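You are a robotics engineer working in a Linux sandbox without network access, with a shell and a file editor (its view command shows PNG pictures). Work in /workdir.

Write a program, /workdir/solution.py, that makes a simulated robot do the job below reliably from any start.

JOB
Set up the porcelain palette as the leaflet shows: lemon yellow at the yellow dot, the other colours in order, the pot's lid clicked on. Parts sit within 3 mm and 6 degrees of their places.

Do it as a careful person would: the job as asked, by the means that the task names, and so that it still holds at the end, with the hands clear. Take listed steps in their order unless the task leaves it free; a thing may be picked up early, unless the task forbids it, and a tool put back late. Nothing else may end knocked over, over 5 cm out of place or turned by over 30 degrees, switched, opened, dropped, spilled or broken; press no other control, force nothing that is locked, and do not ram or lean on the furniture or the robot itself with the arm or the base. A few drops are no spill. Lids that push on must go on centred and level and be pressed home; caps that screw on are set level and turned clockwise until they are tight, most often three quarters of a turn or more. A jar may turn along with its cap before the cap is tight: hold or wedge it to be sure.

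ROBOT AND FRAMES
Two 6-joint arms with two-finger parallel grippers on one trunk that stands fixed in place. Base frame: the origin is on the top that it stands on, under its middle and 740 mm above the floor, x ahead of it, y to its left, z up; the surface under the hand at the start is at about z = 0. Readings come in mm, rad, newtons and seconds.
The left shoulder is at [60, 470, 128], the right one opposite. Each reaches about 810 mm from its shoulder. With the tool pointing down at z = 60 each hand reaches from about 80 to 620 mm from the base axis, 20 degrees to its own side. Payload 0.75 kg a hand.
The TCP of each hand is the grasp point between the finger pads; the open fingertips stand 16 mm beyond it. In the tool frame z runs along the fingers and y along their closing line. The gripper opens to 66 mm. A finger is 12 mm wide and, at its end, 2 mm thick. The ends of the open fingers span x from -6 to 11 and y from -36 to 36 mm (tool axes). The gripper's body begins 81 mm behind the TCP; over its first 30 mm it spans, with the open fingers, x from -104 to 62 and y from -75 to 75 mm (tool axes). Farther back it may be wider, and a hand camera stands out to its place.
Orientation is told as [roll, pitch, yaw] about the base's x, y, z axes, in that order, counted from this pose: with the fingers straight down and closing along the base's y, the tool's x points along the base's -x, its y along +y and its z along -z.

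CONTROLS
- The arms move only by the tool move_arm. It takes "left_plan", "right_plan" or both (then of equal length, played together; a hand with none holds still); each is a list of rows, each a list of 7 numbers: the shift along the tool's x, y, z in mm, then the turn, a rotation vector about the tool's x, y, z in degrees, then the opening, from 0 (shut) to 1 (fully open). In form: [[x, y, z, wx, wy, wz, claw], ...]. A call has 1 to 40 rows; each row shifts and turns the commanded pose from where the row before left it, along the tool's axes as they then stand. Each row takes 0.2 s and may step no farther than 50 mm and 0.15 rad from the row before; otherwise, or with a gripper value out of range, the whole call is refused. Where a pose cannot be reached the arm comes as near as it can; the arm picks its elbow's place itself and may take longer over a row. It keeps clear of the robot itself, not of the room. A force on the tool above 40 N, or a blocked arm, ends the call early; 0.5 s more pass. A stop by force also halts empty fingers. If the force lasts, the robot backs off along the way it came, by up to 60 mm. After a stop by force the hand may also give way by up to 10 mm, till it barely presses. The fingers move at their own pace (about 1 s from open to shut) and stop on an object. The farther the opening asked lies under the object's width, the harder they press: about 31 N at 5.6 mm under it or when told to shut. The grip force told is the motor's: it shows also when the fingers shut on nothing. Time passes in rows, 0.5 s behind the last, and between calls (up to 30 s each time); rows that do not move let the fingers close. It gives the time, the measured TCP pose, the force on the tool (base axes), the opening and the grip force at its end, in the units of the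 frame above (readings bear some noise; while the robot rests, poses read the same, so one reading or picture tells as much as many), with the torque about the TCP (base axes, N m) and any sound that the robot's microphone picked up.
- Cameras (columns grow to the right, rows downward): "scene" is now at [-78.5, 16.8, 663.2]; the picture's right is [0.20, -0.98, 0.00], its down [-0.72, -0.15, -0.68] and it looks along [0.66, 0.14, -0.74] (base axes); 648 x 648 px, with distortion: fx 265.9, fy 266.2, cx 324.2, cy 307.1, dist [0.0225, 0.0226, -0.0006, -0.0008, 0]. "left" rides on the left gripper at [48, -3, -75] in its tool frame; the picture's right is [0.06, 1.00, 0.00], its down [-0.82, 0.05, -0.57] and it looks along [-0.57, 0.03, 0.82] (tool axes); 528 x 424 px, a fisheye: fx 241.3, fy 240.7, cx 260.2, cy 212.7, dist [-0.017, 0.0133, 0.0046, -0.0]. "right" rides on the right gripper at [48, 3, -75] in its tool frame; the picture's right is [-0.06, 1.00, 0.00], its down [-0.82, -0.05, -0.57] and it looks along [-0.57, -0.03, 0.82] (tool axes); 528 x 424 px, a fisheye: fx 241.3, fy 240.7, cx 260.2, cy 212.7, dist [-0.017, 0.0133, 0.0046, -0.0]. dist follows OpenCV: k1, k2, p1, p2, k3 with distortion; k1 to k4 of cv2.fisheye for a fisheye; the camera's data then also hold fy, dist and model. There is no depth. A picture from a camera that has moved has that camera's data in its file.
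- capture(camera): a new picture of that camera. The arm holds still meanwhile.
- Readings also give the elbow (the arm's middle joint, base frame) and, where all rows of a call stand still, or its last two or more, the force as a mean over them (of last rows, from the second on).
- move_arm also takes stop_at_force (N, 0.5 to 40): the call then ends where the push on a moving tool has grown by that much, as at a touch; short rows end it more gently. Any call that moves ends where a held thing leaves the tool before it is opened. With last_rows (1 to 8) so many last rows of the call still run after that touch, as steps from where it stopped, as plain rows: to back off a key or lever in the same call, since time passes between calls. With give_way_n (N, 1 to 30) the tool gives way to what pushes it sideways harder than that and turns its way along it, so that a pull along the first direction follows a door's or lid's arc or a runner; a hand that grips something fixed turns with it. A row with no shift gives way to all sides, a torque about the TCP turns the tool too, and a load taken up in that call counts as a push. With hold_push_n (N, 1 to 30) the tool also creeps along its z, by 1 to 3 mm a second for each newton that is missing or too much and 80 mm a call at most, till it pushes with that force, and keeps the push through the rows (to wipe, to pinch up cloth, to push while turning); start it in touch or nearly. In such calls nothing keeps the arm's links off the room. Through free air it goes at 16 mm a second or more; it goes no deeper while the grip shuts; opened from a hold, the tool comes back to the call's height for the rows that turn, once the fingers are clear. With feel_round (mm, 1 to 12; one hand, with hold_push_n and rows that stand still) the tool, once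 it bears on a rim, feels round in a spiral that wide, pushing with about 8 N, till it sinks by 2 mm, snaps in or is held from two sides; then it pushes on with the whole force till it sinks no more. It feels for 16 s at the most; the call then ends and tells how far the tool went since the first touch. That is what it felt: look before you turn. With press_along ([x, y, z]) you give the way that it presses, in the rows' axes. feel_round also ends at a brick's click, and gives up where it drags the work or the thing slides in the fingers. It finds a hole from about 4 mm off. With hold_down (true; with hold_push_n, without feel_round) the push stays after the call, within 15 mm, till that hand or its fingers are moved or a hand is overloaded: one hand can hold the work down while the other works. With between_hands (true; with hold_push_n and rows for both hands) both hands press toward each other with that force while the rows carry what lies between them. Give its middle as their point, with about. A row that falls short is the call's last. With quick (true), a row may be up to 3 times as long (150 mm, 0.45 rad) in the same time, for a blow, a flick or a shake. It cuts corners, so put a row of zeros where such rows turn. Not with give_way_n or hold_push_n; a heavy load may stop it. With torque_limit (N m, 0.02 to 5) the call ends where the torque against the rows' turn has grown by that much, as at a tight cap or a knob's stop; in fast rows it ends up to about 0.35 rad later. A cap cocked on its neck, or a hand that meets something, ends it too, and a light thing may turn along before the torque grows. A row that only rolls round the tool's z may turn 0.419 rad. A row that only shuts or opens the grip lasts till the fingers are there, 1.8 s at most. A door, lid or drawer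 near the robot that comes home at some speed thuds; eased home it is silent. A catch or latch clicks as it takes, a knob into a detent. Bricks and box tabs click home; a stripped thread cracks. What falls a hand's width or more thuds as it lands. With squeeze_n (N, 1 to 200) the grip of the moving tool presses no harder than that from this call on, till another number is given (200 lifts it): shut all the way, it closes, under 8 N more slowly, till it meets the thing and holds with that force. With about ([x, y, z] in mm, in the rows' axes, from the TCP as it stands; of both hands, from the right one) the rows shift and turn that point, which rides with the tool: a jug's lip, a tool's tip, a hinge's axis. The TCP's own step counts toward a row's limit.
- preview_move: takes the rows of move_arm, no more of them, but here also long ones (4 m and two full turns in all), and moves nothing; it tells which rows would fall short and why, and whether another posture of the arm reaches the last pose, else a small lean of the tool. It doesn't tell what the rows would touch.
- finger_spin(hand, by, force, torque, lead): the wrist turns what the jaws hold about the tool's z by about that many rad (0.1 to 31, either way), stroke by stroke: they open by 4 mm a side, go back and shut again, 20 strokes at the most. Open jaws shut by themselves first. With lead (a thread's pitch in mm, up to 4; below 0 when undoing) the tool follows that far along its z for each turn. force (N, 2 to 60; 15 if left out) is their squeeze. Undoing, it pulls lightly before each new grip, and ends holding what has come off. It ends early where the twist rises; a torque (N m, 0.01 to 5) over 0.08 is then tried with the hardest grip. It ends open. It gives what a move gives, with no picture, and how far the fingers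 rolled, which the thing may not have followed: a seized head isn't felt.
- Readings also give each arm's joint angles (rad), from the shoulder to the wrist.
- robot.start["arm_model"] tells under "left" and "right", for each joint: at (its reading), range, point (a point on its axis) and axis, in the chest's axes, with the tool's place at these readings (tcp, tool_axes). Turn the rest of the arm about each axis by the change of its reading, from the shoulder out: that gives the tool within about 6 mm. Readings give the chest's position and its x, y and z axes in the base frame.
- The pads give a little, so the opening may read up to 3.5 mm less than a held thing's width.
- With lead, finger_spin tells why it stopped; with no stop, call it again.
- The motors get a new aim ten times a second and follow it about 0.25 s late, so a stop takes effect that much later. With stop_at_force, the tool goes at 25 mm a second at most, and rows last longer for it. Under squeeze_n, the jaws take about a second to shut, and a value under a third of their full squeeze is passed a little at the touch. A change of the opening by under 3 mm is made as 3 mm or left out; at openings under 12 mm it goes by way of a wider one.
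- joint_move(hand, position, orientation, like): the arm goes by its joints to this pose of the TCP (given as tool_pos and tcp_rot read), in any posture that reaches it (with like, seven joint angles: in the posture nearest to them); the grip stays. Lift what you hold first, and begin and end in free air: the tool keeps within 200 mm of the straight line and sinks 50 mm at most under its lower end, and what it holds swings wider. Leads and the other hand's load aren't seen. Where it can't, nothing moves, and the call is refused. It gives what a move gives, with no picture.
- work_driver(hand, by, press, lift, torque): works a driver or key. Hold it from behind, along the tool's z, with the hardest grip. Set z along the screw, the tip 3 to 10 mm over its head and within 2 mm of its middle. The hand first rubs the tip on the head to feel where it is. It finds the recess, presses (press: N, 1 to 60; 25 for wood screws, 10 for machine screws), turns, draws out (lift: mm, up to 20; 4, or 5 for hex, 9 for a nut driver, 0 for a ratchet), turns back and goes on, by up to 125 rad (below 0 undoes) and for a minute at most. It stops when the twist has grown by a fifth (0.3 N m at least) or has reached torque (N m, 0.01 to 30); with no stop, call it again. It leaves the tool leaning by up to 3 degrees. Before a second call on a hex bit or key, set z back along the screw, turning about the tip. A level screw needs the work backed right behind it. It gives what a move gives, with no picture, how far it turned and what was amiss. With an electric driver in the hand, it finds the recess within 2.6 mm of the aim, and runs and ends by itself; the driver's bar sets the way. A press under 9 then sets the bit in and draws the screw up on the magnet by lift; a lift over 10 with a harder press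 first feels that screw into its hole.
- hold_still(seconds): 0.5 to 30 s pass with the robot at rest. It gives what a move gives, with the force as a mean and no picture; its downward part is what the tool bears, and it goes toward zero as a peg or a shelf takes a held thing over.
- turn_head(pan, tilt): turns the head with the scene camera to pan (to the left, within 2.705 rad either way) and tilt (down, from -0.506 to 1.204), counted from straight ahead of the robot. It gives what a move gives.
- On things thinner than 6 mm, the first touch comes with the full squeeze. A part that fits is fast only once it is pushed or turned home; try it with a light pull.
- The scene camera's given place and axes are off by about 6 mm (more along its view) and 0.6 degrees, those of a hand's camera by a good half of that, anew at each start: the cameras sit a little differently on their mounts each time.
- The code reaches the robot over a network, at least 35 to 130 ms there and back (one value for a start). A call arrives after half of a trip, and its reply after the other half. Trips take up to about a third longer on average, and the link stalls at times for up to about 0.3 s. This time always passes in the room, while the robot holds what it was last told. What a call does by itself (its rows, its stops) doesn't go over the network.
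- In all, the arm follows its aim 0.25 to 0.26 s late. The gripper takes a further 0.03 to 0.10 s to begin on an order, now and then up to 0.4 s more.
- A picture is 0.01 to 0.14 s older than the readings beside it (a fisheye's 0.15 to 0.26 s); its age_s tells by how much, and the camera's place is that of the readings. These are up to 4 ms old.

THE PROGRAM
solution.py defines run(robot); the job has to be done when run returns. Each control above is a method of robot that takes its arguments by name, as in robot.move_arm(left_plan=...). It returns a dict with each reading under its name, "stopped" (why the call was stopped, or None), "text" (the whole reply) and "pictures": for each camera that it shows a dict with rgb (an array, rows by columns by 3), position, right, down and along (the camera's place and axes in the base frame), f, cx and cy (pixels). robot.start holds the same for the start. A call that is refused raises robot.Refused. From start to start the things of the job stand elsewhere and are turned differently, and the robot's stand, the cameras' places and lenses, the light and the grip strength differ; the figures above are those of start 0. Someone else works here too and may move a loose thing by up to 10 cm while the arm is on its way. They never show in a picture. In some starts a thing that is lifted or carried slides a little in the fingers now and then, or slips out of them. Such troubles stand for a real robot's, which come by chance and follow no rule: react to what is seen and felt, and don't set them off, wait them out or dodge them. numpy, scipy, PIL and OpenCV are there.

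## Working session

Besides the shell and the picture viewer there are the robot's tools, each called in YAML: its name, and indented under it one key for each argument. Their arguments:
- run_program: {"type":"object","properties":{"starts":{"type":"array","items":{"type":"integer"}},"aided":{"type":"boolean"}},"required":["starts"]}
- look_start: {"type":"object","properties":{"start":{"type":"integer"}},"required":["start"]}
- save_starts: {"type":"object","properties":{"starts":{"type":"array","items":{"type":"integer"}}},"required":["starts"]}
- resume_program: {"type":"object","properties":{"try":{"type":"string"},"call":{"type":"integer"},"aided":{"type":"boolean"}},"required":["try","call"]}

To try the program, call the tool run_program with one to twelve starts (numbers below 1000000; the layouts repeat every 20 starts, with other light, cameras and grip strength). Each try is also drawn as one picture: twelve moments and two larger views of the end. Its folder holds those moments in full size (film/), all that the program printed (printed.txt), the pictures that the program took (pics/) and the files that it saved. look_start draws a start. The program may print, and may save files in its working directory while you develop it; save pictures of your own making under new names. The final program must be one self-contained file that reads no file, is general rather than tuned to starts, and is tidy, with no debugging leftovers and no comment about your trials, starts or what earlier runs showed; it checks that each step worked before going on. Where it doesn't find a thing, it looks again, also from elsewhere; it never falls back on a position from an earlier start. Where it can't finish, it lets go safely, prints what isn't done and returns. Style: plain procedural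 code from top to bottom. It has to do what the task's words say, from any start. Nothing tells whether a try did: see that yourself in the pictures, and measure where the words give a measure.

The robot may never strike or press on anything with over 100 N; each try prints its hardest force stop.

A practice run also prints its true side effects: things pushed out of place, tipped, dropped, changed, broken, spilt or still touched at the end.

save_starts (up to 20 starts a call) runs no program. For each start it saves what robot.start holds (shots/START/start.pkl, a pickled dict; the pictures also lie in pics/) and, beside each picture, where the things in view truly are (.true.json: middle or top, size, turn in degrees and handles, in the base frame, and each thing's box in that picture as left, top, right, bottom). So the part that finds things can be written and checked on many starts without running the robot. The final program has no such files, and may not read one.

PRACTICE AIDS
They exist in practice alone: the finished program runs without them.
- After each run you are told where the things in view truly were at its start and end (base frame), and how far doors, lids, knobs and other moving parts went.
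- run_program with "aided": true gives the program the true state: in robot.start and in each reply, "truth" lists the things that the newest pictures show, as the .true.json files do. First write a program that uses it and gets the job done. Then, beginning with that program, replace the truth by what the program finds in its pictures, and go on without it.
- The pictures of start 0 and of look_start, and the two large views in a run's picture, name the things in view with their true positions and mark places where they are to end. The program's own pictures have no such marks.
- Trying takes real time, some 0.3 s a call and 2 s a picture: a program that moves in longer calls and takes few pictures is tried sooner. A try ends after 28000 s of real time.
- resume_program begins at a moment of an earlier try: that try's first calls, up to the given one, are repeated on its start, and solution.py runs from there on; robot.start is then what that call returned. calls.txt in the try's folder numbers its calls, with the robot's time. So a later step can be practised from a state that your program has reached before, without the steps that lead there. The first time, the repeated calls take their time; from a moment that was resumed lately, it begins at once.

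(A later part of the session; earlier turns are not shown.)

```bash
cd /workdir && ls && wc -l p*.py && cat p6_job.py
```

```text
build.sh
cal.py
cmp.sh
ctx.sh
cx.sh
dev.py
devdrop.py
devlog.py
e1.py
e10.py
e11.py
e12.py
e13.py
e14.py
e15.py
e16.py
e17.py
e18.py
e19.py
e2.py
e20.py
e3.py
e4.py
e5.py
e6.py
e7.py
e8.py
e9.py
ed.py
exp.py
exp2.py
final.py
fingers.pkl
h0.pkl
h1.pkl
hard.pkl
m44.png
m48.png
m50.png
m50b.png
mkfinal.py
mkhard.py
mkpal.py
mkset.py
mont.py
n0.pkl
n1.pkl
o0.pkl
o1.pkl
o1.txt
o2.txt
o_new.txt
o_prev.txt
old1
old2
old3
p0_geom.py
p1_vis.py
p2_models.py
p3_find.py
p4_motion.py
p5_plan.py
p6_job.py
pal.pkl
palref.pkl
picmont.py
pics
place.pkl
plot.py
res.pkl
runs
seated.pkl
set.pkl
set2.pkl
sheet.py
shots
sm.sh
solution.py
start0
t1.py
t10.py
t11.py
t12.py
t13.py
t14.py
t15.py
t16.py
t17.py
t18.py
t19.py
t2.py
t20.py
t21.py
t22.py
t23.py
t24.py
t25.py
t26.py
t27.py
t28.py
t29.py
t3.py
t30.py
t31.py
t32.py
t33.py
t34.py
t35.py
t36.py
t37.py
t38.py
t39.py
t4.py
t40.py
t41.py
t42.py
t43.py
t44.py
t45.py
t46.py
t47.py
t48.py
t49.py
t5.py
t50.py
t51.py
t52.py
t53.py
t54.py
t55.py
t56.py
t57.py
t58.py
t59.py
t6.py
t60.py
t61.py
t62.py
t63.py
t64.py
t65.py
t66.py
t67.py
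t68.py
t69.py
t7.py
t70.py
t71.py
t72.py
t73.py
t74.py
t75.py
t76.py
t8.py
t9.py
tail.py
v
   75 p0_geom.py
  144 p1_vis.py
  169 p2_models.py
  193 p3_find.py
  227 p4_motion.py
  135 p5_plan.py
  454 p6_job.py
    9 picmont.py
   13 plot.py
 1419 total
# ---------------------------------------------------------------- looking round

WORKSPACE = (680, -680, 60, 520)
FLOORS = (TRAY, RIB_TOP + 2, FLOOR + HEIGHT["well"], FLOOR + HEIGHT["pot"] - 3)
CLEARLY = dict(well=0.74, cup=0.79, pot=0.79, lid=0.79)
LOOKOUTS = [shift(x, side * y, 170) @ DOWN for side in (-1, 1)
            for x, y in ((380, 450), (380, 250), (380, 60), (220, 60), (220, 200), (130, 130))]


def placed_parts(job):
    return [part for part in job["parts"] if part["placed"]]


def loose_parts(job):
    return [part for part in job["parts"] if not part["placed"]]


def filled_seats(job):
    return [job["palette"] @ part["seat"] for part in placed_parts(job)]


def share_out_cups(job, found):
    """The cups are all alike: give each free corner the nearest."""
    cups = [part for part in loose_parts(job) if part["kind"] == "cup"]
    if cups and all(cup["name"] in found and not cup["known"] for cup in cups):
        poses = np.array([cup["pose"] for cup in cups])
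        gaps = [apart(job["palette"] @ cup["seat"], poses) ** 2 for cup in cups]
        for cup, nearest in zip(cups, linear_sum_assignment(gaps)[1]):
            cup["pose"] = poses[nearest]


def survey(job, wanted):
    """Find the palette and the parts that are still to be placed, with the head; gives the poses found, by name."""
    robot, loose, found = job["robot"], loose_parts(job), {}
    for head in (None, (0.5, 0.9), (-0.5, 0.9), (0.0, 0.95)):
        if head:
            robot.turn_head(pan=head[0], tilt=head[1])
            robot.hold_still(seconds=0.5)
        view = make_view(robot.capture(camera="scene")["pictures"]["scene"])
        palette = find_palette(view, placed_parts(job))
        if palette is None:
            continue
        job["palette"] = palette
        job["leaflet"] = max(job["leaflet"], palette[0, 3] + HALF_PLATE * abs(palette[0, :2]).sum() + 5)
        expected = {part["name"]: part["pose"] for part in loose if part["pose"] is not None}
        found = find_parts(view, loose, WORKSPACE, TRAY, expected, filled_seats(job) + [palette] + wanted["misses"])
        for part in loose:
            if part["name"] in found and not part["known"]:
                part["pose"] = found[part["name"]]
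        share_out_cups(job, found)
        job["trays"] = job["trays"] or list(found.values())
        note("survey", palette[:2, 3], yaw_of(palette), len(found), len(loose), round(MERIT.get(wanted["name"], 0), 2))
        if wanted["known"] or wanted["name"] in found:
            break
    if job["palette"] is None:
        raise RuntimeError("the palette is not found")
    return found


def confirmed(view, parts, found, rise):
    """Those of the roughly found parts whose edges really show, with their poses."""
    fits = {part["name"]: locate_part(view, part["kind"], shift(z=rise) @ found[part["name"]], scatter(3), [3] * 6)
            for part in parts if part["name"] in found}
    return {name: pose for name, (pose, hits, share) in fits.items() if share > 0.6 and hits > 25}


def is_likely(view, kind, pose, taken):
    """Whether a fitted part shows its top, keeps above the table and keeps out of the places that are taken."""
    eye = (inv(pose) @ view["pose"])[:3, 3]
    return (eye[2] > 0.5 * norm(eye) and carry(pose, outline(kind, 0))[:, 2].min() > -11
            and all(apart(pose, other) > 22 or pose[2, 3] > other[2, 3] + 13 for other in taken))


def sight(view, part, near, poses, taken):
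    """Tell a part from its neighbours in a close picture, whatever it stands on.

    Gives how well it fits, from 0 to 1, and the poses seen, by name.
    """
    kind, expected = part["kind"], poses[part["name"]]
    x, y, z = expected[:3, 3]
    best, seen = 0.0, {}
    for fit_from, spares in ((locate_level, []), (locate_tilted, ["second", "third"])):
        sought = near + [dict(part, name=name) for name in spares]
        for floor in [z] + [floor for floor in FLOORS if abs(floor - z) > 7]:
            found = find_parts(view, sought, (y + 150, y - 150, x - 150, x + 150), floor, poses, taken)
            note("found", floor, {name: round(float(MERIT[name]), 2) for name in found})
            spots = [found[name] for name in [part["name"]] + spares if name in found]
            spots = spots if kind == "well" else [flat(*spot[:3, 3], yaw_of(expected)) for spot in spots]
            fits = [fit_from(view, kind, guess) for guess in [shift(z=floor - z) @ expected] + spots]
            fits = [fit for fit in fits if fit[1] > 25 and has_colour(view, part, fit[0])]
            for fit in sorted(fits, key=lambda fit: -fit[2])[:1 + len(spares)]:
                pose, _, share = refit_aslant(view, kind, fit)
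                note("first", pose[:3, 3], pose[:3, 3] - (x, y, z), pose[:2, 2] * 57, yaw_of(pose), _, share)
                if share > best + 0.05 * bool(spares) and is_likely(view, kind, pose, taken):
                    best, seen = share, {**confirmed(view, near, found, pose[2, 3] - floor), part["name"]: pose}
            if best > 0.84:
                return best, seen
    return best, seen


def search_by_hand(job, part, claimed):
    """Look for a part with the hands' cameras, first where it last was; claimed are the other parts' places."""
    last, best = job["palette"] if part["pose"] is None else part["pose"], 0.0
    for lookout in sorted(LOOKOUTS, key=lambda pose: apart(pose, last @ shift(30))):
        arm, other = sorted(job["arms"], key=lambda arm: norm(arm["point"][1] - lookout[:3, 3]))
        park(other)
        play(arm, way_to(arm, lookout), rest=2)
        offset = offset_near(arm, lookout)
        middle = offset @ last if apart(lookout, last) < 130 else shift(lookout[0, 3] - 20, lookout[1, 3], TRAY)
        taken = [offset @ pose for pose in filled_seats(job) + claimed]
        share, seen = sight(hand_view(arm), part, [part], {part["name"]: middle}, taken)
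        if share > max(best, 0.62):
            best, part["pose"] = share, inv(offset) @ seen[part["name"]]
        if best > CLEARLY[part["kind"]]:
            break
    if not best:
        part.update(misses=[], tries=part["tries"] + 3)
        raise RuntimeError("not found")


# ---------------------------------------------------------------- picking up

def look_at(job, arm, part):
    """Measure a part and its neighbours from above it and enter them in the survey; gives its pose as read."""
    offset = offset_near(arm, part["pose"])
    near = [other for other in loose_parts(job)
            if other["pose"] is not None and apart(other["pose"], part["pose"]) < 190]
    share, found = sight(hand_view(arm), part, near, {other["name"]: offset @ other["pose"] for other in near},
                         [offset @ seat for seat in filled_seats(job)])
    if share < CLEARLY[part["kind"]]:
        raise RuntimeError("not where it was seen")
    seen = found[part["name"]]
    gap = (seen - part["pose"])[:3, 3]
    if norm(gap) < 35 and abs(gap[2]) < 8:
        arm["offsets"].append((part["pose"], gap))
    offset = offset_near(arm, part["pose"])
    for other in near:
        if other["name"] in found:
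            other["pose"] = inv(offset) @ found[other["name"]]
    return seen


def approach(job, part):
    """Hover over a part until the best grip on it lies straight below; gives the plan and the part's pose as read."""
    plans, failed = list_plans(job, part), part["failed"]
    part["misses"] = part["misses"][-1:] + [part["pose"]]
    plan = choose_plan(job, plans, part)
    for loyalty in (1, 4, 8, 8):
        arm, plan["cost"] = plan["arm"], plan["cost"] - loyalty
        for other in job["arms"]:
            if other is not arm:
                park(other)
        expected = offset_near(arm, part["pose"]) @ part["pose"]
        part["failed"] = failed + [(arm["name"], plan["grip"]["name"])]
        play(arm, way_to(arm, shift(z=65) @ expected @ plan["grip"]["pose"]), rest=2)
        seen = look_at(job, arm, part)
        before, plan = plan, choose_plan(job, plans, part)
        if plan["arm"] is arm and plan["grip"] is before["grip"] and apart(seen, expected) < 25:
            return plan, seen
    raise RuntimeError("no steady view")


def pick_up(job, part):
    """Grip a part, lift it and measure how it is held; gives the plan."""
    plan, pose = approach(job, part)
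    arm, grip, kind = plan["arm"], plan["grip"], part["kind"]
    room = finger_room(part["pose"], grip, other_parts(job, part))
    arm["opening"] = min(FULL_OPENING, grip["width"] + (max(room, 4) + 8 * (not grip["seats"]) if room < 20 else 30))
    goal = shift(z=HEIGHT[kind] - TIP_HEIGHT[kind] + 14) @ pose @ grip["pose"]
    settle(arm, goal, 2.0, 3, route(arm, [goal], 20))
    view = hand_view(arm)
    pose, hits, share = refit_aslant(view, kind, locate_part(view, kind, pose, scatter(7.5), [3] * 6))
    note("second", pose[:3, 3], pose[:2, 2] * 57, yaw_of(pose), hits, share, room)
    if share < 0.6 or hits < 20:
        raise RuntimeError("not clearly seen")
    goal = pose @ grip["pose"]
    if norm(settle(arm, goal, 1.5, 3, route(arm, [shift(z=2) @ goal], 10), 0.8)) > 5:
        raise RuntimeError("the fingers do not get round it")
    set_opening(arm, 0, rest=6)
    note("gripped", arm["width"], arm["reply"][arm["name"] + "_grip_force"])
    if not -5 < arm["width"] - grip["width"] < 3:
        raise RuntimeError("missed")
    part.update(misses=[], failed=part["failed"][:-1])
    gap = (inv(arm["read"]) @ pose - inv(grip["pose"]))[:3, 3]
    arm.update(part=part, grip=grip["pose"], held=shift(gap[0], 0, gap[2]) @ inv(grip["pose"]), source=pose)
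    play(arm, route(arm, [shift(z=25) @ goal], 10), rest=2)
    track(arm, hand_view(arm), True)
    return plan


def slides(held, turns):
    """How a held part may have slid down the pads and swung between them."""
    return [inv(held) @ twist([x, 0, 10 + z, 0, turn, 0]) @ shift(z=-10) @ held
            for x in np.arange(-6, 6.1, 1.5) for z in np.arange(-1.5, 11, 1.5) for turn in turns]


def track(arm, view, fresh=False):
    """Check in a picture how the part is held; its known pose stands unless another fits clearly better."""
    kind, pose = arm["part"]["kind"], arm["read"] @ arm["held"]
    if arm["width"] < 25:
        raise RuntimeError("slipped out")
    fits = [locate_part(view, kind, pose, [], [spread] * 6) for spread in (0.02, 2)]
    if fits[0][2] < 0.3 and (fits[1][2] < 0.6 or fits[1][0][2, 3] < pose[2, 3] - 1.5):
        fits += [locate_part(view, kind, pose, slides(arm["held"], turns), [2, 2, 2, 1, 1, 1])
                 for turns in ([0], [-12, -8, -4, 4, 8, 12])]
    weights = (0.0, 1.0, 0.85, 0.75) if fresh else (1.4, 1.0, 1.0, 0.92)
    seen, _, share = max(zip(fits, weights), key=lambda pair: pair[0][1] * pair[1])[0]
    note("held", untwist(inv(pose) @ fits[1][0]), [fit[1] for fit in fits], share, arm["width"], *(["SLID", untwist(inv(pose) @ seen)] if seen is not fits[0][0] and (not fresh or seen is not fits[1][0]) else []))
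    if share < 0.3:
        raise RuntimeError("not clearly seen in the hand")
    slid = untwist(arm["grip"] @ inv(arm["read"]) @ seen)
    if norm(slid[:3]) > 14 or norm(slid[3:]) > 12:
        raise RuntimeError("has slid too far in the fingers")
    if seen is not fits[0][0]:
        arm["held"] = inv(arm["read"]) @ seen


# ---------------------------------------------------------------- putting down

ENTRY = dict(well=5.2, cup=5.2, pot=5.2, lid=8.0)
WIDE_STEPS = np.random.default_rng(0).normal(0, [9, 9, 4, 1.5, 1.5, 2.5], (4000, 6))
WIDE_TRIALS = np.array([twist(step) for step in WIDE_STEPS])


def let_go(arm):
    """Take the load off the hand, open it and raise it."""
    if arm["width"] > 25:
        play(arm, shake(arm, arm["joints"], 4, 0.5))
        set_opening(arm, FULL_OPENING, rest=5)
    arm["part"], here = None, arm["read"]
    play(arm, route(arm, [shift(z=3) @ here, shift(z=30) @ here], 8), rest=2)
    arm["opening"] = FULL_OPENING


def carry_to(job, arm, place, height):
    """Carry the held part, low over everything on its way, till it hangs at some height over a place."""
    others, goal = other_parts(job, arm["part"]), place @ inv(arm["held"])

    def least_height(tool):
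        return foot_height(tool, others) + (offset_near(arm, tool) + goal - place)[2, 3]

    ends = [raised(pose, least_height(pose)) for pose in (arm["read"], shift(z=height) @ goal)]
    settle(arm, ends[1], 5.0, 2, route(arm, ends, 25, least_height=least_height))


def set_down(job, arm, place):
    """Lower the held part at a place, given by this arm's readings, till it bears, and let go."""
    part, goal = arm["part"], place @ inv(arm["held"])
    carry_to(job, arm, place, 15)
    play(arm, route(arm, [shift(z=10) @ goal], 6))
    for depth in range(-1, 30, 4):
        play(arm, shake(arm, posture(arm, shift(z=-depth) @ goal), 8, 0.7), rest=2)
        if depth > 3 and arm["read"][2, 3] - goal[2, 3] + depth > 4:
            break
    pose = upright(inv(offset_near(arm, place)) @ arm["read"] @ arm["held"])
    let_go(arm)
    part["pose"], part["known"] = pose, True


def free_hands(job):
    """Put back whatever is still held, and park both arms."""
    for arm in job["arms"]:
        if not arm["parked"]:
            play(arm, [], rest=3)
            source = arm.pop("source", None)
            if arm["part"] and arm["width"] > 25 and source is not None:
                set_down(job, arm, source)
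            elif arm["opening"] < FULL_OPENING:
                let_go(arm)
            park(arm)


def measure_palette(job, view, palette, part, pose, first=False):
    """The palette's pose in a hand's picture in which a part, at a pose, hides some of it."""
    view, placed, pivot = without_part(view, part["kind"], pose), placed_parts(job), shift(*part["seat"][:3, 3])
    found, hits, share = locate_palette(view, placed, palette, pivot, scatter(3), [2, 2, 2, 1, 1, 1])
    if first or share < 0.7:
        other = locate_palette(view, placed, palette, pivot, WIDE_TRIALS, [5, 5, 5, 3, 3, 3], True)
        if other[1] > hits * (0.97 if first else 1.1):
            found, hits, share = other
    note("palette", untwist(inv(palette @ pivot) @ found @ pivot), hits, share)
    if share < 0.45 or hits * share < 15:
        raise RuntimeError("the palette is not clearly seen")
    return found


def look_down(job, arm, palette, first=False):
    """Measure the held part and the palette in one picture; gives the palette's pose."""
    view = hand_view(arm)
    track(arm, view)
    return measure_palette(job, view, palette, arm["part"], arm["read"] @ arm["held"], first)


def line_up(job, arm, palette, place, within):
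    """Bring the held part to a place in the palette's frame, by sight; gives the palette's pose."""
    for _ in range(3):
        goal = palette @ place @ inv(arm["held"])
        settle(arm, goal, within, 4, route(arm, [goal], 10), 0.8)
        palette = look_down(job, arm, palette)
        miss = untwist(inv(palette @ place) @ arm["read"] @ arm["held"])
        note("off", miss)
        if norm(miss[:2]) < within + 0.3 and norm(miss[3:]) < 2:
            break
    return palette


def bear_down(arm, goal, force, radius=0.0):
    """Push down at a goal, after a small lap round it if a radius is given."""
    laps = circling(arm, goal, force, radius) if radius else []
    play(arm, laps + shake(arm, pressing(arm, goal, force), 8, 0.7), rest=2)
    note("bear", force, radius, (arm["read"] - goal)[:3, 3], arm["reply"][arm["name"] + "_mean force"])


def sink(arm, home, rim):
    """Stir the held part till it drops over its seat's rim and push it down; home is the tool's pose there."""
    def height():
        return (arm["read"] - home)[2, 3]

    for radius in (0, 1.5, 2.5, 3.5):
        bear_down(arm, shift(z=min(height(), rim) - 1) @ home, 4, radius)
        note("height", height())
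        if height() < rim - 2:
            break
    for force, radius in ((7, 0), (7, 0), (4, 2), (7, 0)):
        bear_down(arm, frame(home[:3, :3], arm["read"][:3, 3] - (0, 0, np.clip(height(), 0, 1.5))), force, radius)
        note("height", height())
        if height() < 1.3:
            break


def find_seated(job, arm, part, palette, first=False):
    """Measure a part that has been let go; gives the palette's pose, the part's pose in it, and if it is home."""
    view, kind = hand_view(arm), part["kind"]
    palette = measure_palette(job, view, palette, part, palette @ part["seat"], first)
    seat = palette @ part["seat"]
    at_home = locate_part(view, kind, seat, scatter(1.5), [0.7, 0.7, 0.4, 0.3, 0.3, 1], True)
    anywhere = locate_part(view, kind, seat, scatter(4.5, heights=(0, 4, 8)), [2] * 6, True)
    seen, hits, share = max(at_home, anywhere, key=lambda fit: fit[1])
    off = untwist(inv(seat) @ seen)
    note("RESULT", part["name"], off, hits, share, at_home[1] / max(anywhere[1], 1))
    if share < 0.45:
        raise RuntimeError("not clearly seen in its place")
    low = off[2] < 0.3 or off[2] < 2.2 and (at_home[1] > 0.84 * hits or kind == "lid")
    home = low and norm(off[:2]) < 3 and norm(off[3:]) < 4
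    return palette, inv(palette) @ seen, home


def put_in(job, part, plan):
    """Bring the held part over its seat, work it in, let go and check how it sits."""
    arm, rim = plan["arm"], ENTRY[part["kind"]]
    seat = inv(job["palette"]) @ plan["goal"]
    palette = offset_near(arm, plan["goal"]) @ job["palette"]
    carry_to(job, arm, palette @ seat, 28)
    palette = look_down(job, arm, palette, True)
    arm["offsets"].append((plan["goal"], (palette @ seat - plan["goal"])[:3, 3]))
    palette = line_up(job, arm, palette, shift(z=26) @ seat, 1.8)
    for nudge in ((0, 0), (0, 0), (1, 0), (-1, 0), (0, 1), (0, -1)):
        place = seat @ shift(*nudge)
        palette = line_up(job, arm, palette, shift(z=rim + 4) @ place, 0.7)
        sink(arm, palette @ place @ inv(arm["held"]), rim)
        palette = look_down(job, arm, palette)
        off = untwist(inv(palette @ seat) @ arm["read"] @ arm["held"])
        note("seated?", off)
        if off[2] + 25 * np.radians(norm(off[3:5])) < 3.2:
            break
        play(arm, route(arm, [shift(z=rim + 4 - off[2]) @ arm["read"]], 3))
    else:
        raise RuntimeError("does not go in")
    let_go(arm)
    part["pose"], part["known"] = plan["goal"], True
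    _, pose, part["placed"] = find_seated(job, arm, part, palette)
    if not part["placed"]:
        part["pose"] = upright(job["palette"] @ pose)
        raise RuntimeError("does not sit in its place")


def press_lid(job, lid):
    """Push the lid that lies on the pot down with two fingertips, harder and harder, till it clicks."""
    free_hands(job)
    tips = [flat(0, 0, HEIGHT["lid"], yaw) @ DOWN @ twist([0, 0, 0, 0, lean, 0]) @ shift(-3, 0, -16.3)
            for lean in (0, -10) for yaw in range(-90, 91, 30)]
    seat = job["palette"] @ lid["seat"]
    arm, tip = min(((arm, tip) for arm in job["arms"] for tip in tips),
                   key=lambda pair: strain(job, pair[0], seat @ pair[1]) + tilt_of(pair[1] @ DOWN) / 5)
    palette = offset_near(arm, seat) @ job["palette"]
    hover = shift(z=35) @ palette @ lid["seat"] @ tip
    settle(arm, hover, 5.0, 2, way_to(arm, hover))
    palette, pose, _ = find_seated(job, arm, lid, palette, True)
    goal = palette @ shift(*pose[:3, 3]) @ tip
    arm["opening"] = 24.0
    settle(arm, shift(z=6) @ goal, 1.0, 4, route(arm, [shift(z=6) @ goal], 8), 0.8)
    for force in (5, 11, 17, 22, 27, 31, 34):
        bear_down(arm, goal, force)
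        if arm["snapped"]:
            break
    play(arm, route(arm, [shift(z=35) @ goal], 8))
    set_opening(arm, FULL_OPENING)
    if not arm["snapped"]:
        lid["placed"] = find_seated(job, arm, lid, palette)[2]
        raise RuntimeError("does not click")


# ---------------------------------------------------------------- the job

def move_part(job, part):
    """Take a part to its seat or, if it needs another grip, to the table."""
    free_hands(job)
    found = survey(job, part)
    if not part["known"] and part["name"] not in found:
        search_by_hand(job, part, list(found.values()))
    part["known"] = False
    plan = pick_up(job, part)
    if plan["final"]:
        part["balked"].append(stance(plan))
        put_in(job, part, plan)
    else:
        set_down(job, plan["arm"], offset_near(plan["arm"], plan["goal"]) @ plan["goal"])


def lid_clicked(job):
    return any(arm["snapped"] for arm in job["arms"])


def attempt(robot, name, step, *arguments):
    """Run a step and tell whether it went through."""
    try:
        step(*arguments)
        return True
    except (RuntimeError, ValueError, cv2.error, robot.Refused) as trouble:
        print(f"{name}: {trouble}")
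        return False


def run(robot):
    """Seat the parts in the leaflet's order and click the lid on; what is left over gets a second round."""
    job = dict(robot=robot, arms=[make_arm(robot, name) for name in ("right", "left")],
               parts=list_parts(), palette=None, trays=[], leaflet=0.0)
    pot, lid = job["parts"][-2:]
    for arm in job["arms"]:
        attempt(robot, "hand camera", calibrate_mount, arm)
    for patience in (14, 22):
        for part in loose_parts(job):
            note("=====", part["name"])
            while not part["placed"] and part["tries"] < patience and (part is not lid or pot["placed"]):
                part["tries"] += 1
                attempt(robot, part["name"], move_part, job, part)
        for _ in range(2):
            if lid["placed"] and not lid_clicked(job):
                attempt(robot, "lid", press_lid, job, lid)
    for _ in range(3):
        if attempt(robot, "hands", free_hands, job):
            break
    missing = [part["name"] for part in loose_parts(job)] + ([] if lid_clicked(job) else ["the lid's click"])
    print("Not done: " + ", ".join(missing) if missing else "The palette is set up.")
```

```bash
cd /workdir && cat p4_motion.py && cat p5_plan.py && cat sm.sh && cat ed.py && cat mkfinal.py
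```

```text
# ---------------------------------------------------------------- arms

JOINTS = [0, 1, 3, 4, 5, 6]
FULL_OPENING = 66.0
SAFE_HEIGHT = 90.0
STIFFNESS = np.array([70.0, 280.0, 200.0, 100.0, 150.0, 25.0]) * 1000
DROOP = np.array([0, 41, 28, 37, 23, 0]) * 1e-6
DITHER = np.array([0.006, 0.020, 0.012, 0.005, 0.007, 0.008])


def make_arm(robot, name):
    """An arm's joint model and state: read is the tool's pose as read, aim as commanded, mount its camera's in it."""
    model = robot.start["arm_model"][name]
    chest = np.array(robot.start["chest position"])
    axes = np.array(model["axis"])[JOINTS]
    arm = dict(robot=robot, name=name, at=np.array(model["at"])[JOINTS], range=np.array(model["range"])[JOINTS],
               axis=axes / norm(axes, axis=1)[:, None], point=np.array(model["point"])[JOINTS] + chest,
               home=frame(Rotation.from_matrix(np.transpose(model["tool_axes"])).as_matrix(), model["tcp"] + chest),
               sag=np.zeros(6), opening=FULL_OPENING, offsets=[], parked=False, part=None, snapped=False)
    take_readings(arm, robot.start)
    arm.update(aim=arm["read"], mount=inv(arm["read"]) @ camera_pose(robot.start["pictures"][name]))
    return arm


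def forward(arm, joints):
    """The tool's pose and its Jacobian at these joint angles."""
    pose, axes, points = np.eye(4), [], []
    for axis, point, angle in zip(arm["axis"], arm["point"], joints - arm["at"]):
        axes.append(pose[:3, :3] @ axis)
        points.append(carry(pose, point))
        rotation = cv2.Rodrigues(axis * angle)[0]
        pose = pose @ frame(rotation, point - rotation @ point)
    pose = pose @ arm["home"]
    return pose, np.vstack([np.cross(axes, pose[:3, 3] - np.array(points)).T, np.transpose(axes)])


def solve(arm, goal, joints):
    """Joint angles for a tool pose, sought from a posture near by."""
    for _ in range(40):
        pose, jacobian = forward(arm, joints)
        turn = Rotation.from_matrix(goal[:3, :3] @ pose[:3, :3].T).as_rotvec()
        step = np.linalg.lstsq(jacobian, np.r_[goal[:3, 3] - pose[:3, 3], turn], rcond=None)[0]
        joints = joints + step * min(1.0, 0.3 / (abs(step).max() + 1e-12))
        if abs(step).max() < 1e-5:
            break
    return joints


def posture(arm, goal):
    """Joint angles for a tool pose in the usual posture: elbow up, wrist unflipped."""
    wrist = carry(goal, np.array([0, 0, -200.0])) - arm["point"][1]
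    heading = np.degrees(np.arctan2(wrist[1], wrist[0]))
    roll = np.radians(wrap(yaw_of(goal @ DOWN) - heading))
    side = arm["axis"][0][2]
    return solve(arm, goal, np.array([side * np.radians(heading), 0.3, 1.4, 0.0, 1.5, -side * roll]))


def take_readings(arm, reply):
    """Take over a reply's readings; a held part's surveyed place follows the hand, in case it slips out."""
    name = arm["name"]
    turn = Rotation.from_euler("xyz", reply[name + "_tcp_rot"]).as_matrix()
    arm["read"] = frame(turn, reply[name + "_tool_pos"]) @ DOWN
    arm["joints"] = solve(arm, arm["read"], np.array(reply[name + "_joint angles"])[JOINTS])
    arm["width"] = reply[name + "_grip_width"]
    arm["snapped"] = arm["snapped"] or "heard: snap" in reply["text"]
    arm["reply"] = reply
    if arm["part"]:
        carried = arm["read"] @ arm["held"]
        arm["part"]["pose"] = flat(*carried[:2, 3], TRAY, yaw_of(carried))


def rows_to(start, poses, claw):
    """Rows through poses and the pose they end at; they are rounded as the robot rounds them, so nothing adds up."""
    rows = []
    for pose in poses:
        step = np.round(untwist(inv(start) @ pose), 1)
        rows.append([*map(float, step), claw])
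        start = start @ twist(step)
    return rows, start


def play(arm, poses, rest=0):
    """Send the commanded tool through these poses; a move that is cut short raises RuntimeError."""
    steps, claw = [arm["aim"]], arm["opening"] / FULL_OPENING
    for pose in poses:
        last, step = steps[-1], untwist(inv(steps[-1]) @ pose)
        count = int(max(1, np.ceil(max(norm(step[:3]) / 45, norm(step[3:]) / 8))))
        steps += [last @ twist(step * k / count) for k in range(1, count + 1)]
    rows, arm["aim"] = rows_to(steps[0], steps[1:], claw)
    rows += [[0.0] * 6 + [claw]] * rest
    arm["parked"] = False
    for first in range(0, len(rows), 40):
        reply = arm["robot"].move_arm(**{arm["name"] + "_plan": rows[first:first + 40]})
        take_readings(arm, reply)
        if reply["stopped"] or "out of reach" in reply["text"]:
            arm["aim"] = arm["read"]
            raise RuntimeError(reply["stopped"] or "out of reach")


def sagged(arm, joints):
    """The pose to command so that the arm, which droops with its levers, comes to rest at these joint angles."""
    return forward(arm, joints + DROOP * forward(arm, joints)[1][2] + arm["sag"])[0]


def raised(pose, height):
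    return shift(z=max(0.0, height - pose[2, 3])) @ pose


def route(arm, goals, stride=30.0, swing=8.0, least_height=None):
    """Commanded poses along straight lines through the goals, the wrist turning the way its range allows."""
    poses, first = [], arm["joints"]
    for goal in goals:
        last = posture(arm, goal)
        turned = [forward(arm, first + (last - first) * k)[0] for k in np.linspace(0, 1, 5)]
        start, end = turned[0][:3, 3], turned[-1][:3, 3]
        turn = sum(norm(untwist(inv(a) @ b)[3:]) for a, b in zip(turned, turned[1:]))
        count = int(max(1, np.ceil(max(norm(end - start) / stride, turn / (0.95 * swing)))))
        for k in np.arange(1, count + 1) / count:
            joints, place = first + (last - first) * k, shift(*start + (end - start) * k)
            place = raised(place, least_height(place)) if least_height else place
            poses.append(shift(*(place - forward(arm, joints)[0])[:3, 3]) @ sagged(arm, joints))
        first = last
    return poses


def way_to(arm, goal):
    """For the empty hand: up to a safe height, across, and down to a goal."""
    return route(arm, [raised(arm["read"], SAFE_HEIGHT), raised(goal, SAFE_HEIGHT), goal])


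def can_reach(arm, goal):
    """Whether the robot's own preview lets the tool come down to a goal, and somewhat nearer to its shoulder."""
    inward = (arm["point"][1] - goal[:3, 3]) * (1, 1, 0)
    poses = route(arm, [raised(goal, 170), shift(*inward * 8 / norm(inward) - (0, 0, 5)) @ goal], 1000, 100)
    reply = arm["robot"].preview_move(**{arm["name"] + "_plan": rows_to(arm["aim"], poses, 1.0)[0]})
    return "short" not in reply["text"]


def shake(arm, joints, count=10, size=1.0):
    """A dying wobble of all joints, which leaves them in the middle of their friction."""
    return [sagged(arm, joints + DITHER * size * (-1) ** (k // 2) * (1 - k / count)) for k in range(count)] + [
        sagged(arm, joints)]


def pressing(arm, goal, force):
    """Joint angles that make the soft arm, held up at a goal, push straight down with a force."""
    joints = solve(arm, goal, arm["joints"])
    return joints - forward(arm, joints)[1][2] * force / STIFFNESS


def circling(arm, goal, force, radius):
    """One lap round a goal and back to it, pushing down and wobbling all the way."""
    laps = [shift(*radius * min(1.0, k / 2, (16 - k) / 2) * unit(30 * k)) @ goal for k in range(1, 17)]
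    return [sagged(arm, pressing(arm, pose, force) + 0.6 * DITHER * (-1) ** (k // 2)) for k, pose in enumerate(laps)]


def settle(arm, goal, within, tries, lead=(), size=1.0):
    """Bring the read pose to a goal in free air, learning how far the joints sag; gives the miss."""
    joints = posture(arm, goal)
    for _ in range(tries):
        play(arm, list(lead) + shake(arm, joints, size=size), rest=1)
        lead = ()
        miss = arm["read"][:3, 3] - goal[:3, 3]
        gain = 0.8 if norm(miss) > 2 else 0.45
        arm["sag"] = np.clip(arm["sag"] + gain * np.clip(joints - arm["joints"], -0.03, 0.03), -0.08, 0.08)
        note("settle", miss, arm["sag"] * 1e3, joints)
        if norm(miss * (1, 1, 0.4)) < within:
            break
    return miss


def park(arm, yaw=0):
    """Wait high up beside the work; the last move, by the joints, makes the commanded pose known again."""
    if arm["parked"]:
        return
    goal = flat(330, arm["point"][1][1], 260, yaw) @ DOWN
    play(arm, route(arm, [raised(arm["read"], 110), goal], 44)[:-1])
    take_readings(arm, arm["robot"].joint_move(
        hand=arm["name"], position=goal[:3, 3].tolist(), orientation=[0, 0, np.radians(yaw)],
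        like=np.insert(posture(arm, goal), 2, 0).tolist()))
    arm["aim"], arm["parked"] = goal, not yaw


def set_opening(arm, opening, rest=4):
    arm["opening"] = float(np.clip(opening, 0, FULL_OPENING))
    play(arm, [], rest=rest)


def hand_view(arm):
    """A picture from the hand, placed by the readings, with the fingers masked."""
    view = make_view(arm["robot"].capture(camera=arm["name"])["pictures"][arm["name"]])
    return without_fingers(dict(view, pose=arm["read"] @ arm["mount"]), arm["mount"], arm["width"])


def find_mount(arm):
    """Where the hand's camera really sits, from how the open fingers look, and how well they fit."""
    play(arm, [], rest=2)
    view = make_view(arm["robot"].capture(camera=arm["name"])["pictures"][arm["name"]])
    channel = np.minimum(view["rgb"].max(2), 110)
    edges, nominal = finger_edges(arm["width"]), inv(view["pose"]) @ arm["read"]
    grid = np.arange(-9, 9.1, 1.5)
    guesses = [nominal @ shift(x, y, z) for x in grid for y in grid for z in grid]
    fits = [fit_edges(view, channel, lambda _: edges, guess, [3, 3, 3, 0.2, 0.2, 0.2], (5, 3, 2))
            for guess in best_guesses(view, channel, edges, guesses, 2.5, 3)]
    pose, hits, shown = max(fits, key=lambda fit: fit[1])
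    return inv(pose), hits / shown


def calibrate_mount(arm):
    """Find the hand camera's mount against one background after another, till the fingers fit well."""
    best = 0.4
    for yaw in (0, 50, -50):
        park(arm, yaw)
        mount, share = find_mount(arm)
        note("mount", mount[:3, 3], share)
        if share >= best:
            arm["mount"], best = mount, share
        if best > 0.8:
            break


def offset_near(arm, pose):
    """How this arm's readings were last seen to differ from the survey near a pose."""
    near = sorted(arm["offsets"][::-1], key=lambda known: apart(known[0], pose) // 40)
    return shift(*near[0][1]) if near else np.eye(4)


# ---------------------------------------------------------------- choosing grips

BLOCKED = 100.0
BODY = np.array([(x, y, -81.0) for x in (-104, -62, -20, 20, 62) for y in (-75, -37, 0, 37, 75)])
FLANKS = np.array([(x, y, -81.0) for x in (-35, 35) for y in (-75, 75)] + [(-20, 0, -200), (20, 0, -200)])
TIP_HEIGHT = dict(well=9.5, cup=9.5, pot=28.0, lid=2.5)
CARE = dict(well=1.0, cup=5.0, pot=1.0, lid=1.0)
LEEWAY = np.array([shift(*15 * unit(angle)) for angle in range(0, 360, 90)])


def list_grips(kind):
    """Ways to hold a kind of part: the tool's pose in its frame, the width held, a cost, and if it can be seated so."""
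    grips = []
    for yaw in range(0, 360, 90 if kind == "well" else 30):
        across = kind == "well" and yaw % 180 == 90
        width = 2 * RADIUS[kind] if kind != "well" else 39.0 if across else 50.0
        for lean in (0, 10, -10, 20, -20, -28):
            pose = flat(0, 0, TIP_HEIGHT[kind] + 4, yaw) @ DOWN @ twist([0, 0, 0, 0, lean, 0]) @ shift(-3, 0, -12.3)
            cost = (lean / 20) ** 2 + 0.5 * across
            grips.append(dict(name=(yaw, lean), pose=pose, width=width, cost=cost, seats=not across))
    return grips


def finger_room(pose, grip, others):
    """The least gap between the other parts and the closed fingers or the gripper's body, on a part at a pose."""
    fingers = [(x, side * (grip["width"] / 2 + thickness), z) for side in (-1, 1)
               for x, thickness, z in ((-2, 2, 16), (3, 2, 16), (8, 2, 16), (-4, 4, 4), (11, 4, 4),
                                       (-8, 9, -14), (16, 9, -14))]
    tool, room = pose @ grip["pose"], 30.0
    points = np.vstack([carry(tool, np.array(fingers, float)), carry(tool, BODY) - (0, 0, 12)])
    for kind, other in others:
        if apart(other, tool) < 170:
            local = carry(inv(other), points)
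            room = min(room, outside(kind, local)[local[:, 2] < HEIGHT[kind] + 2].min(initial=room))
    return room


def ramp(value, start, limit):
    """A cost that grows from a start on and blocks at a limit."""
    share = np.maximum(0.0, (value - start) / (limit - start))
    return np.where(share < 1, 3 * share ** 2, BLOCKED)


def strain(job, arm, tools):
    """How awkward tool poses are: near the end of the reach or the roll, the arm's foot, the leaflet or the mast."""
    shoulder, body = arm["point"][1], carry_all(tools, BODY)
    wrist = tools[..., :3, 3] - 200 * tools[..., :3, 2] - shoulder
    roll = abs(wrap(yaw_of(tools @ DOWN) - np.degrees(np.arctan2(wrist[..., 1], wrist[..., 0]))))
    outward = tools[..., None, :2, 3] - shoulder[:2]
    inmost = ((carry_all(tools, FLANKS) - shoulder)[..., :2] * outward).sum(-1) / norm(outward, axis=-1)
    return (ramp(norm(wrist + (0, 0, 45), axis=-1), 525, 592) + ramp(roll, 135, 166) + ramp(inmost.min(-1), 132, 108)
            + ramp((body[..., 0] - 0.5 * body[..., 2]).max(-1) - job["leaflet"], -15, 10)
            + ramp(norm(body[..., :2], axis=-1).min(-1), 80, 45) + ramp(body[..., 2].min(-1), 70, 45))


def other_parts(job, part):
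    """The kinds and surveyed poses of what the gripper has to keep clear of."""
    return [(other["kind"], job["palette"] @ other["seat"] if other["placed"] else other["pose"])
            for other in job["parts"] if other is not part and (other["placed"] or other["pose"] is not None)]


def spare_places(job, others):
    """Poses on the table in front of the palette, and how near each is to it, to the trays' rims or to other parts."""
    places = np.array([flat(x, y, 0, yaw) for x in range(110, 201, 15) for y in range(-200, 201, 40)
                       for yaw in range(0, 360, 30)])
    nearness = [ramp(abs((inv(job["palette"]) @ places)[:, :2, 3]).max(1) - HALF_PLATE, 60, 38)]
    nearness += [ramp(abs((places - pose)[:, :2, 3]).max(1), 108, 84) for pose in job["trays"]]
    nearness += [ramp(apart(places, pose), 105, 70) for _, pose in others]
    costs = np.max(nearness, axis=0)
    return places[costs < BLOCKED], costs[costs < BLOCKED]


def plans_to(job, goals, extras, grips, others, final):
    """For each arm and grip, the easiest of some goals, which have extra costs of their own."""
    plans = []
    for arm in job["arms"]:
        for grip in grips:
            costs = extras + grip["cost"] + strain(job, arm, goals @ grip["pose"])
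            options = [(costs[k] + ramp(finger_room(goals[k], grip, others), 14, 4), k)
                       for k in np.argsort(costs)[:12] if costs[k] < BLOCKED]
            cost, best = min(options, default=(BLOCKED, 0))
            if cost < BLOCKED:
                plans.append(dict(arm=arm, grip=grip, goal=goals[best], cost=cost, final=final))
    return plans


def stance(plan):
    return plan["arm"]["name"], plan["grip"]["name"][1]


def list_plans(job, part):
    """Ways to take a part to its seat or, for a new grip, to a spare place from which the rest is easy.

    An easy posture counts most for the cups, from whose corners the hand's camera sees little of the palette.
    """
    grips, others = list_grips(part["kind"]), other_parts(job, part)
    seats = np.array([job["palette"] @ part["seat"] @ flat(0, 0, 0, yaw)
                      for yaw in range(0, 360, 360 if part["kind"] == "well" else 30)])
    beside = [(kind, pose) for kind, pose in others if (part["kind"], kind) != ("lid", "pot")]
    plans = plans_to(job, seats, 0.0, [grip for grip in grips if grip["seats"]], beside, True)
    for plan in plans:
        plan["cost"] = CARE[part["kind"]] * (plan["cost"] + part["balked"].count(stance(plan)))
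    places, crowding = spare_places(job, others)
    onward = np.full(len(places), BLOCKED)
    for plan in plans:
        tools = LEEWAY[:, None] @ places @ plan["grip"]["pose"]
        onward = np.minimum(onward, plan["cost"] + strain(job, plan["arm"], tools).mean(0))
    plans += plans_to(job, places, 3.0 + crowding + onward, grips, others, False)
    for plan in plans:
        plan["cost"] += 2 * part["failed"].count((plan["arm"]["name"], plan["grip"]["name"]))
    return plans


def choose_plan(job, plans, part):
    """The cheapest plan that is within reach, both on the part and at the goal; a tight grip is the last resort."""
    others = other_parts(job, part)
    rooms = np.array([finger_room(part["pose"], plan["grip"], others) for plan in plans])
    costs = [plan["cost"] + strain(job, plan["arm"], part["pose"] @ plan["grip"]["pose"]) for plan in plans]
    costs += np.minimum(ramp(rooms, 14, 4), 16 - rooms.clip(max=4))
    for best in np.argsort(costs):
        plan, arm = plans[best], plans[best]["arm"]
        tools = [offset_near(arm, pose) @ pose @ plan["grip"]["pose"] for pose in (part["pose"], plan["goal"])]
        if costs[best] < 0.8 * BLOCKED and all(can_reach(arm, tool) for tool in tools):
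            note("plan", arm["name"], float(costs[best]), plan["final"], plan["grip"]["name"], plan["goal"][:2, 3], yaw_of(plan["goal"]))
            return plan
    raise RuntimeError("out of reach")


def foot_height(place, others):
    """How high the foot of what is carried has to be at a place: a little over all that is near."""
    tops = [pose[2, 3] + HEIGHT[kind] + 25 * norm(pose[:2, 2]) - max(0.0, apart(place, pose) - 50 - RADIUS[kind])
            for kind, pose in others]
    return 16 + max([RIB_TOP] + tops)


for d in runs/$1*; do echo "== $d"; awk '/^=====/{if(n>1)printf "%s:%d ",p,n; p=$2$3;n=0} /^seated\?/{n++} END{if(n>1)printf "%s:%d",p,n; print ""}' $d/notes.txt
grep -c "heard: snap" $d/notes.txt; grep "^TEXT" $d/notes.txt | grep -v "heard: snap" | cut -c1-170 | head -5;  grep RESULT $d/notes.txt | awk '$NF<0.9 || $(NF-1)<0.65'; grep "^RESULT" $d/notes.txt | tail -1; grep "^bear" $d/notes.txt | tail -1; done
def sub(f,a,b,n=1):
    s=open(f).read(); assert s.count(a)>=1,(f,a); open(f,'w').write(s.replace(a,b) if n==0 else s.replace(a,b,n))
import glob,re,ast,builtins
s=''.join(open(f).read() for f in sorted(glob.glob('p[0-9]_*.py')))
out=[l for l in s.split('\n') if not re.match(r'\s*(note\(|MERIT|arm\["reply"\] = )',l)]
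s='\n'.join(out);s=re.sub(r'\n+\n\n\n','\n\n\n',s).rstrip('\n')+'\n'
s=re.sub(r'([^\n])\n(def |# ---)',lambda m:m[1]+'\n\n\n'+m[2],s)
open('final.py','w').write(s)
t=ast.parse(s)
for n,l in enumerate(s.split('\n'),1):
    if len(l)>120: print('long',n,len(l),l[:70])
loads={n.id for n in ast.walk(t) if isinstance(n,ast.Name) and isinstance(n.ctx,ast.Load)}
top=set()
for n in t.body:
    if isinstance(n,ast.FunctionDef): top.add(n.name)
    elif isinstance(n,(ast.Import,ast.ImportFrom)): top|={a.asname or a.name for a in n.names}
    elif isinstance(n,ast.Assign): top|={x.id for g in n.targets for x in ast.walk(g) if isinstance(x,ast.Name)}
print('unused top',top-loads-{'run'})
for f in t.body:
    if isinstance(f,ast.FunctionDef):
        st={x.id for x in ast.walk(f) if isinstance(x,ast.Name) and isinstance(x.ctx,ast.Store)}|{a.arg for x in ast.walk(f) if isinstance(x,ast.arguments) for a in x.args+([x.vararg] if x.vararg else [])}|{x.name for x in ast.walk(f) if isinstance(x,(ast.FunctionDef,ast.ExceptHandler)) and x is not f}
        ld={x.id for x in ast.walk(f) if isinstance(x,ast.Name) and isinstance(x.ctx,ast.Load)}
        if st-ld-{'_'}: print('unused',f.name,st-ld)
        if ld-st-top-set(dir(builtins)): print('UNDEFINED',f.name,ld-st-top-set(dir(builtins)))
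        if st&top: print('shadow',f.name,st&top)
print(len(out),'lines; no docstring:',[f.name for f in t.body if isinstance(f,ast.FunctionDef) and not ast.get_docstring(f) and len(f.body)>2])
```

```bash
cd /workdir && grep -n "=====" runs/036_start50/printed.txt; awk '/===== orange/,/===== cad/' runs/036_start50/printed.txt | head -150
```

```text
(no output)
```

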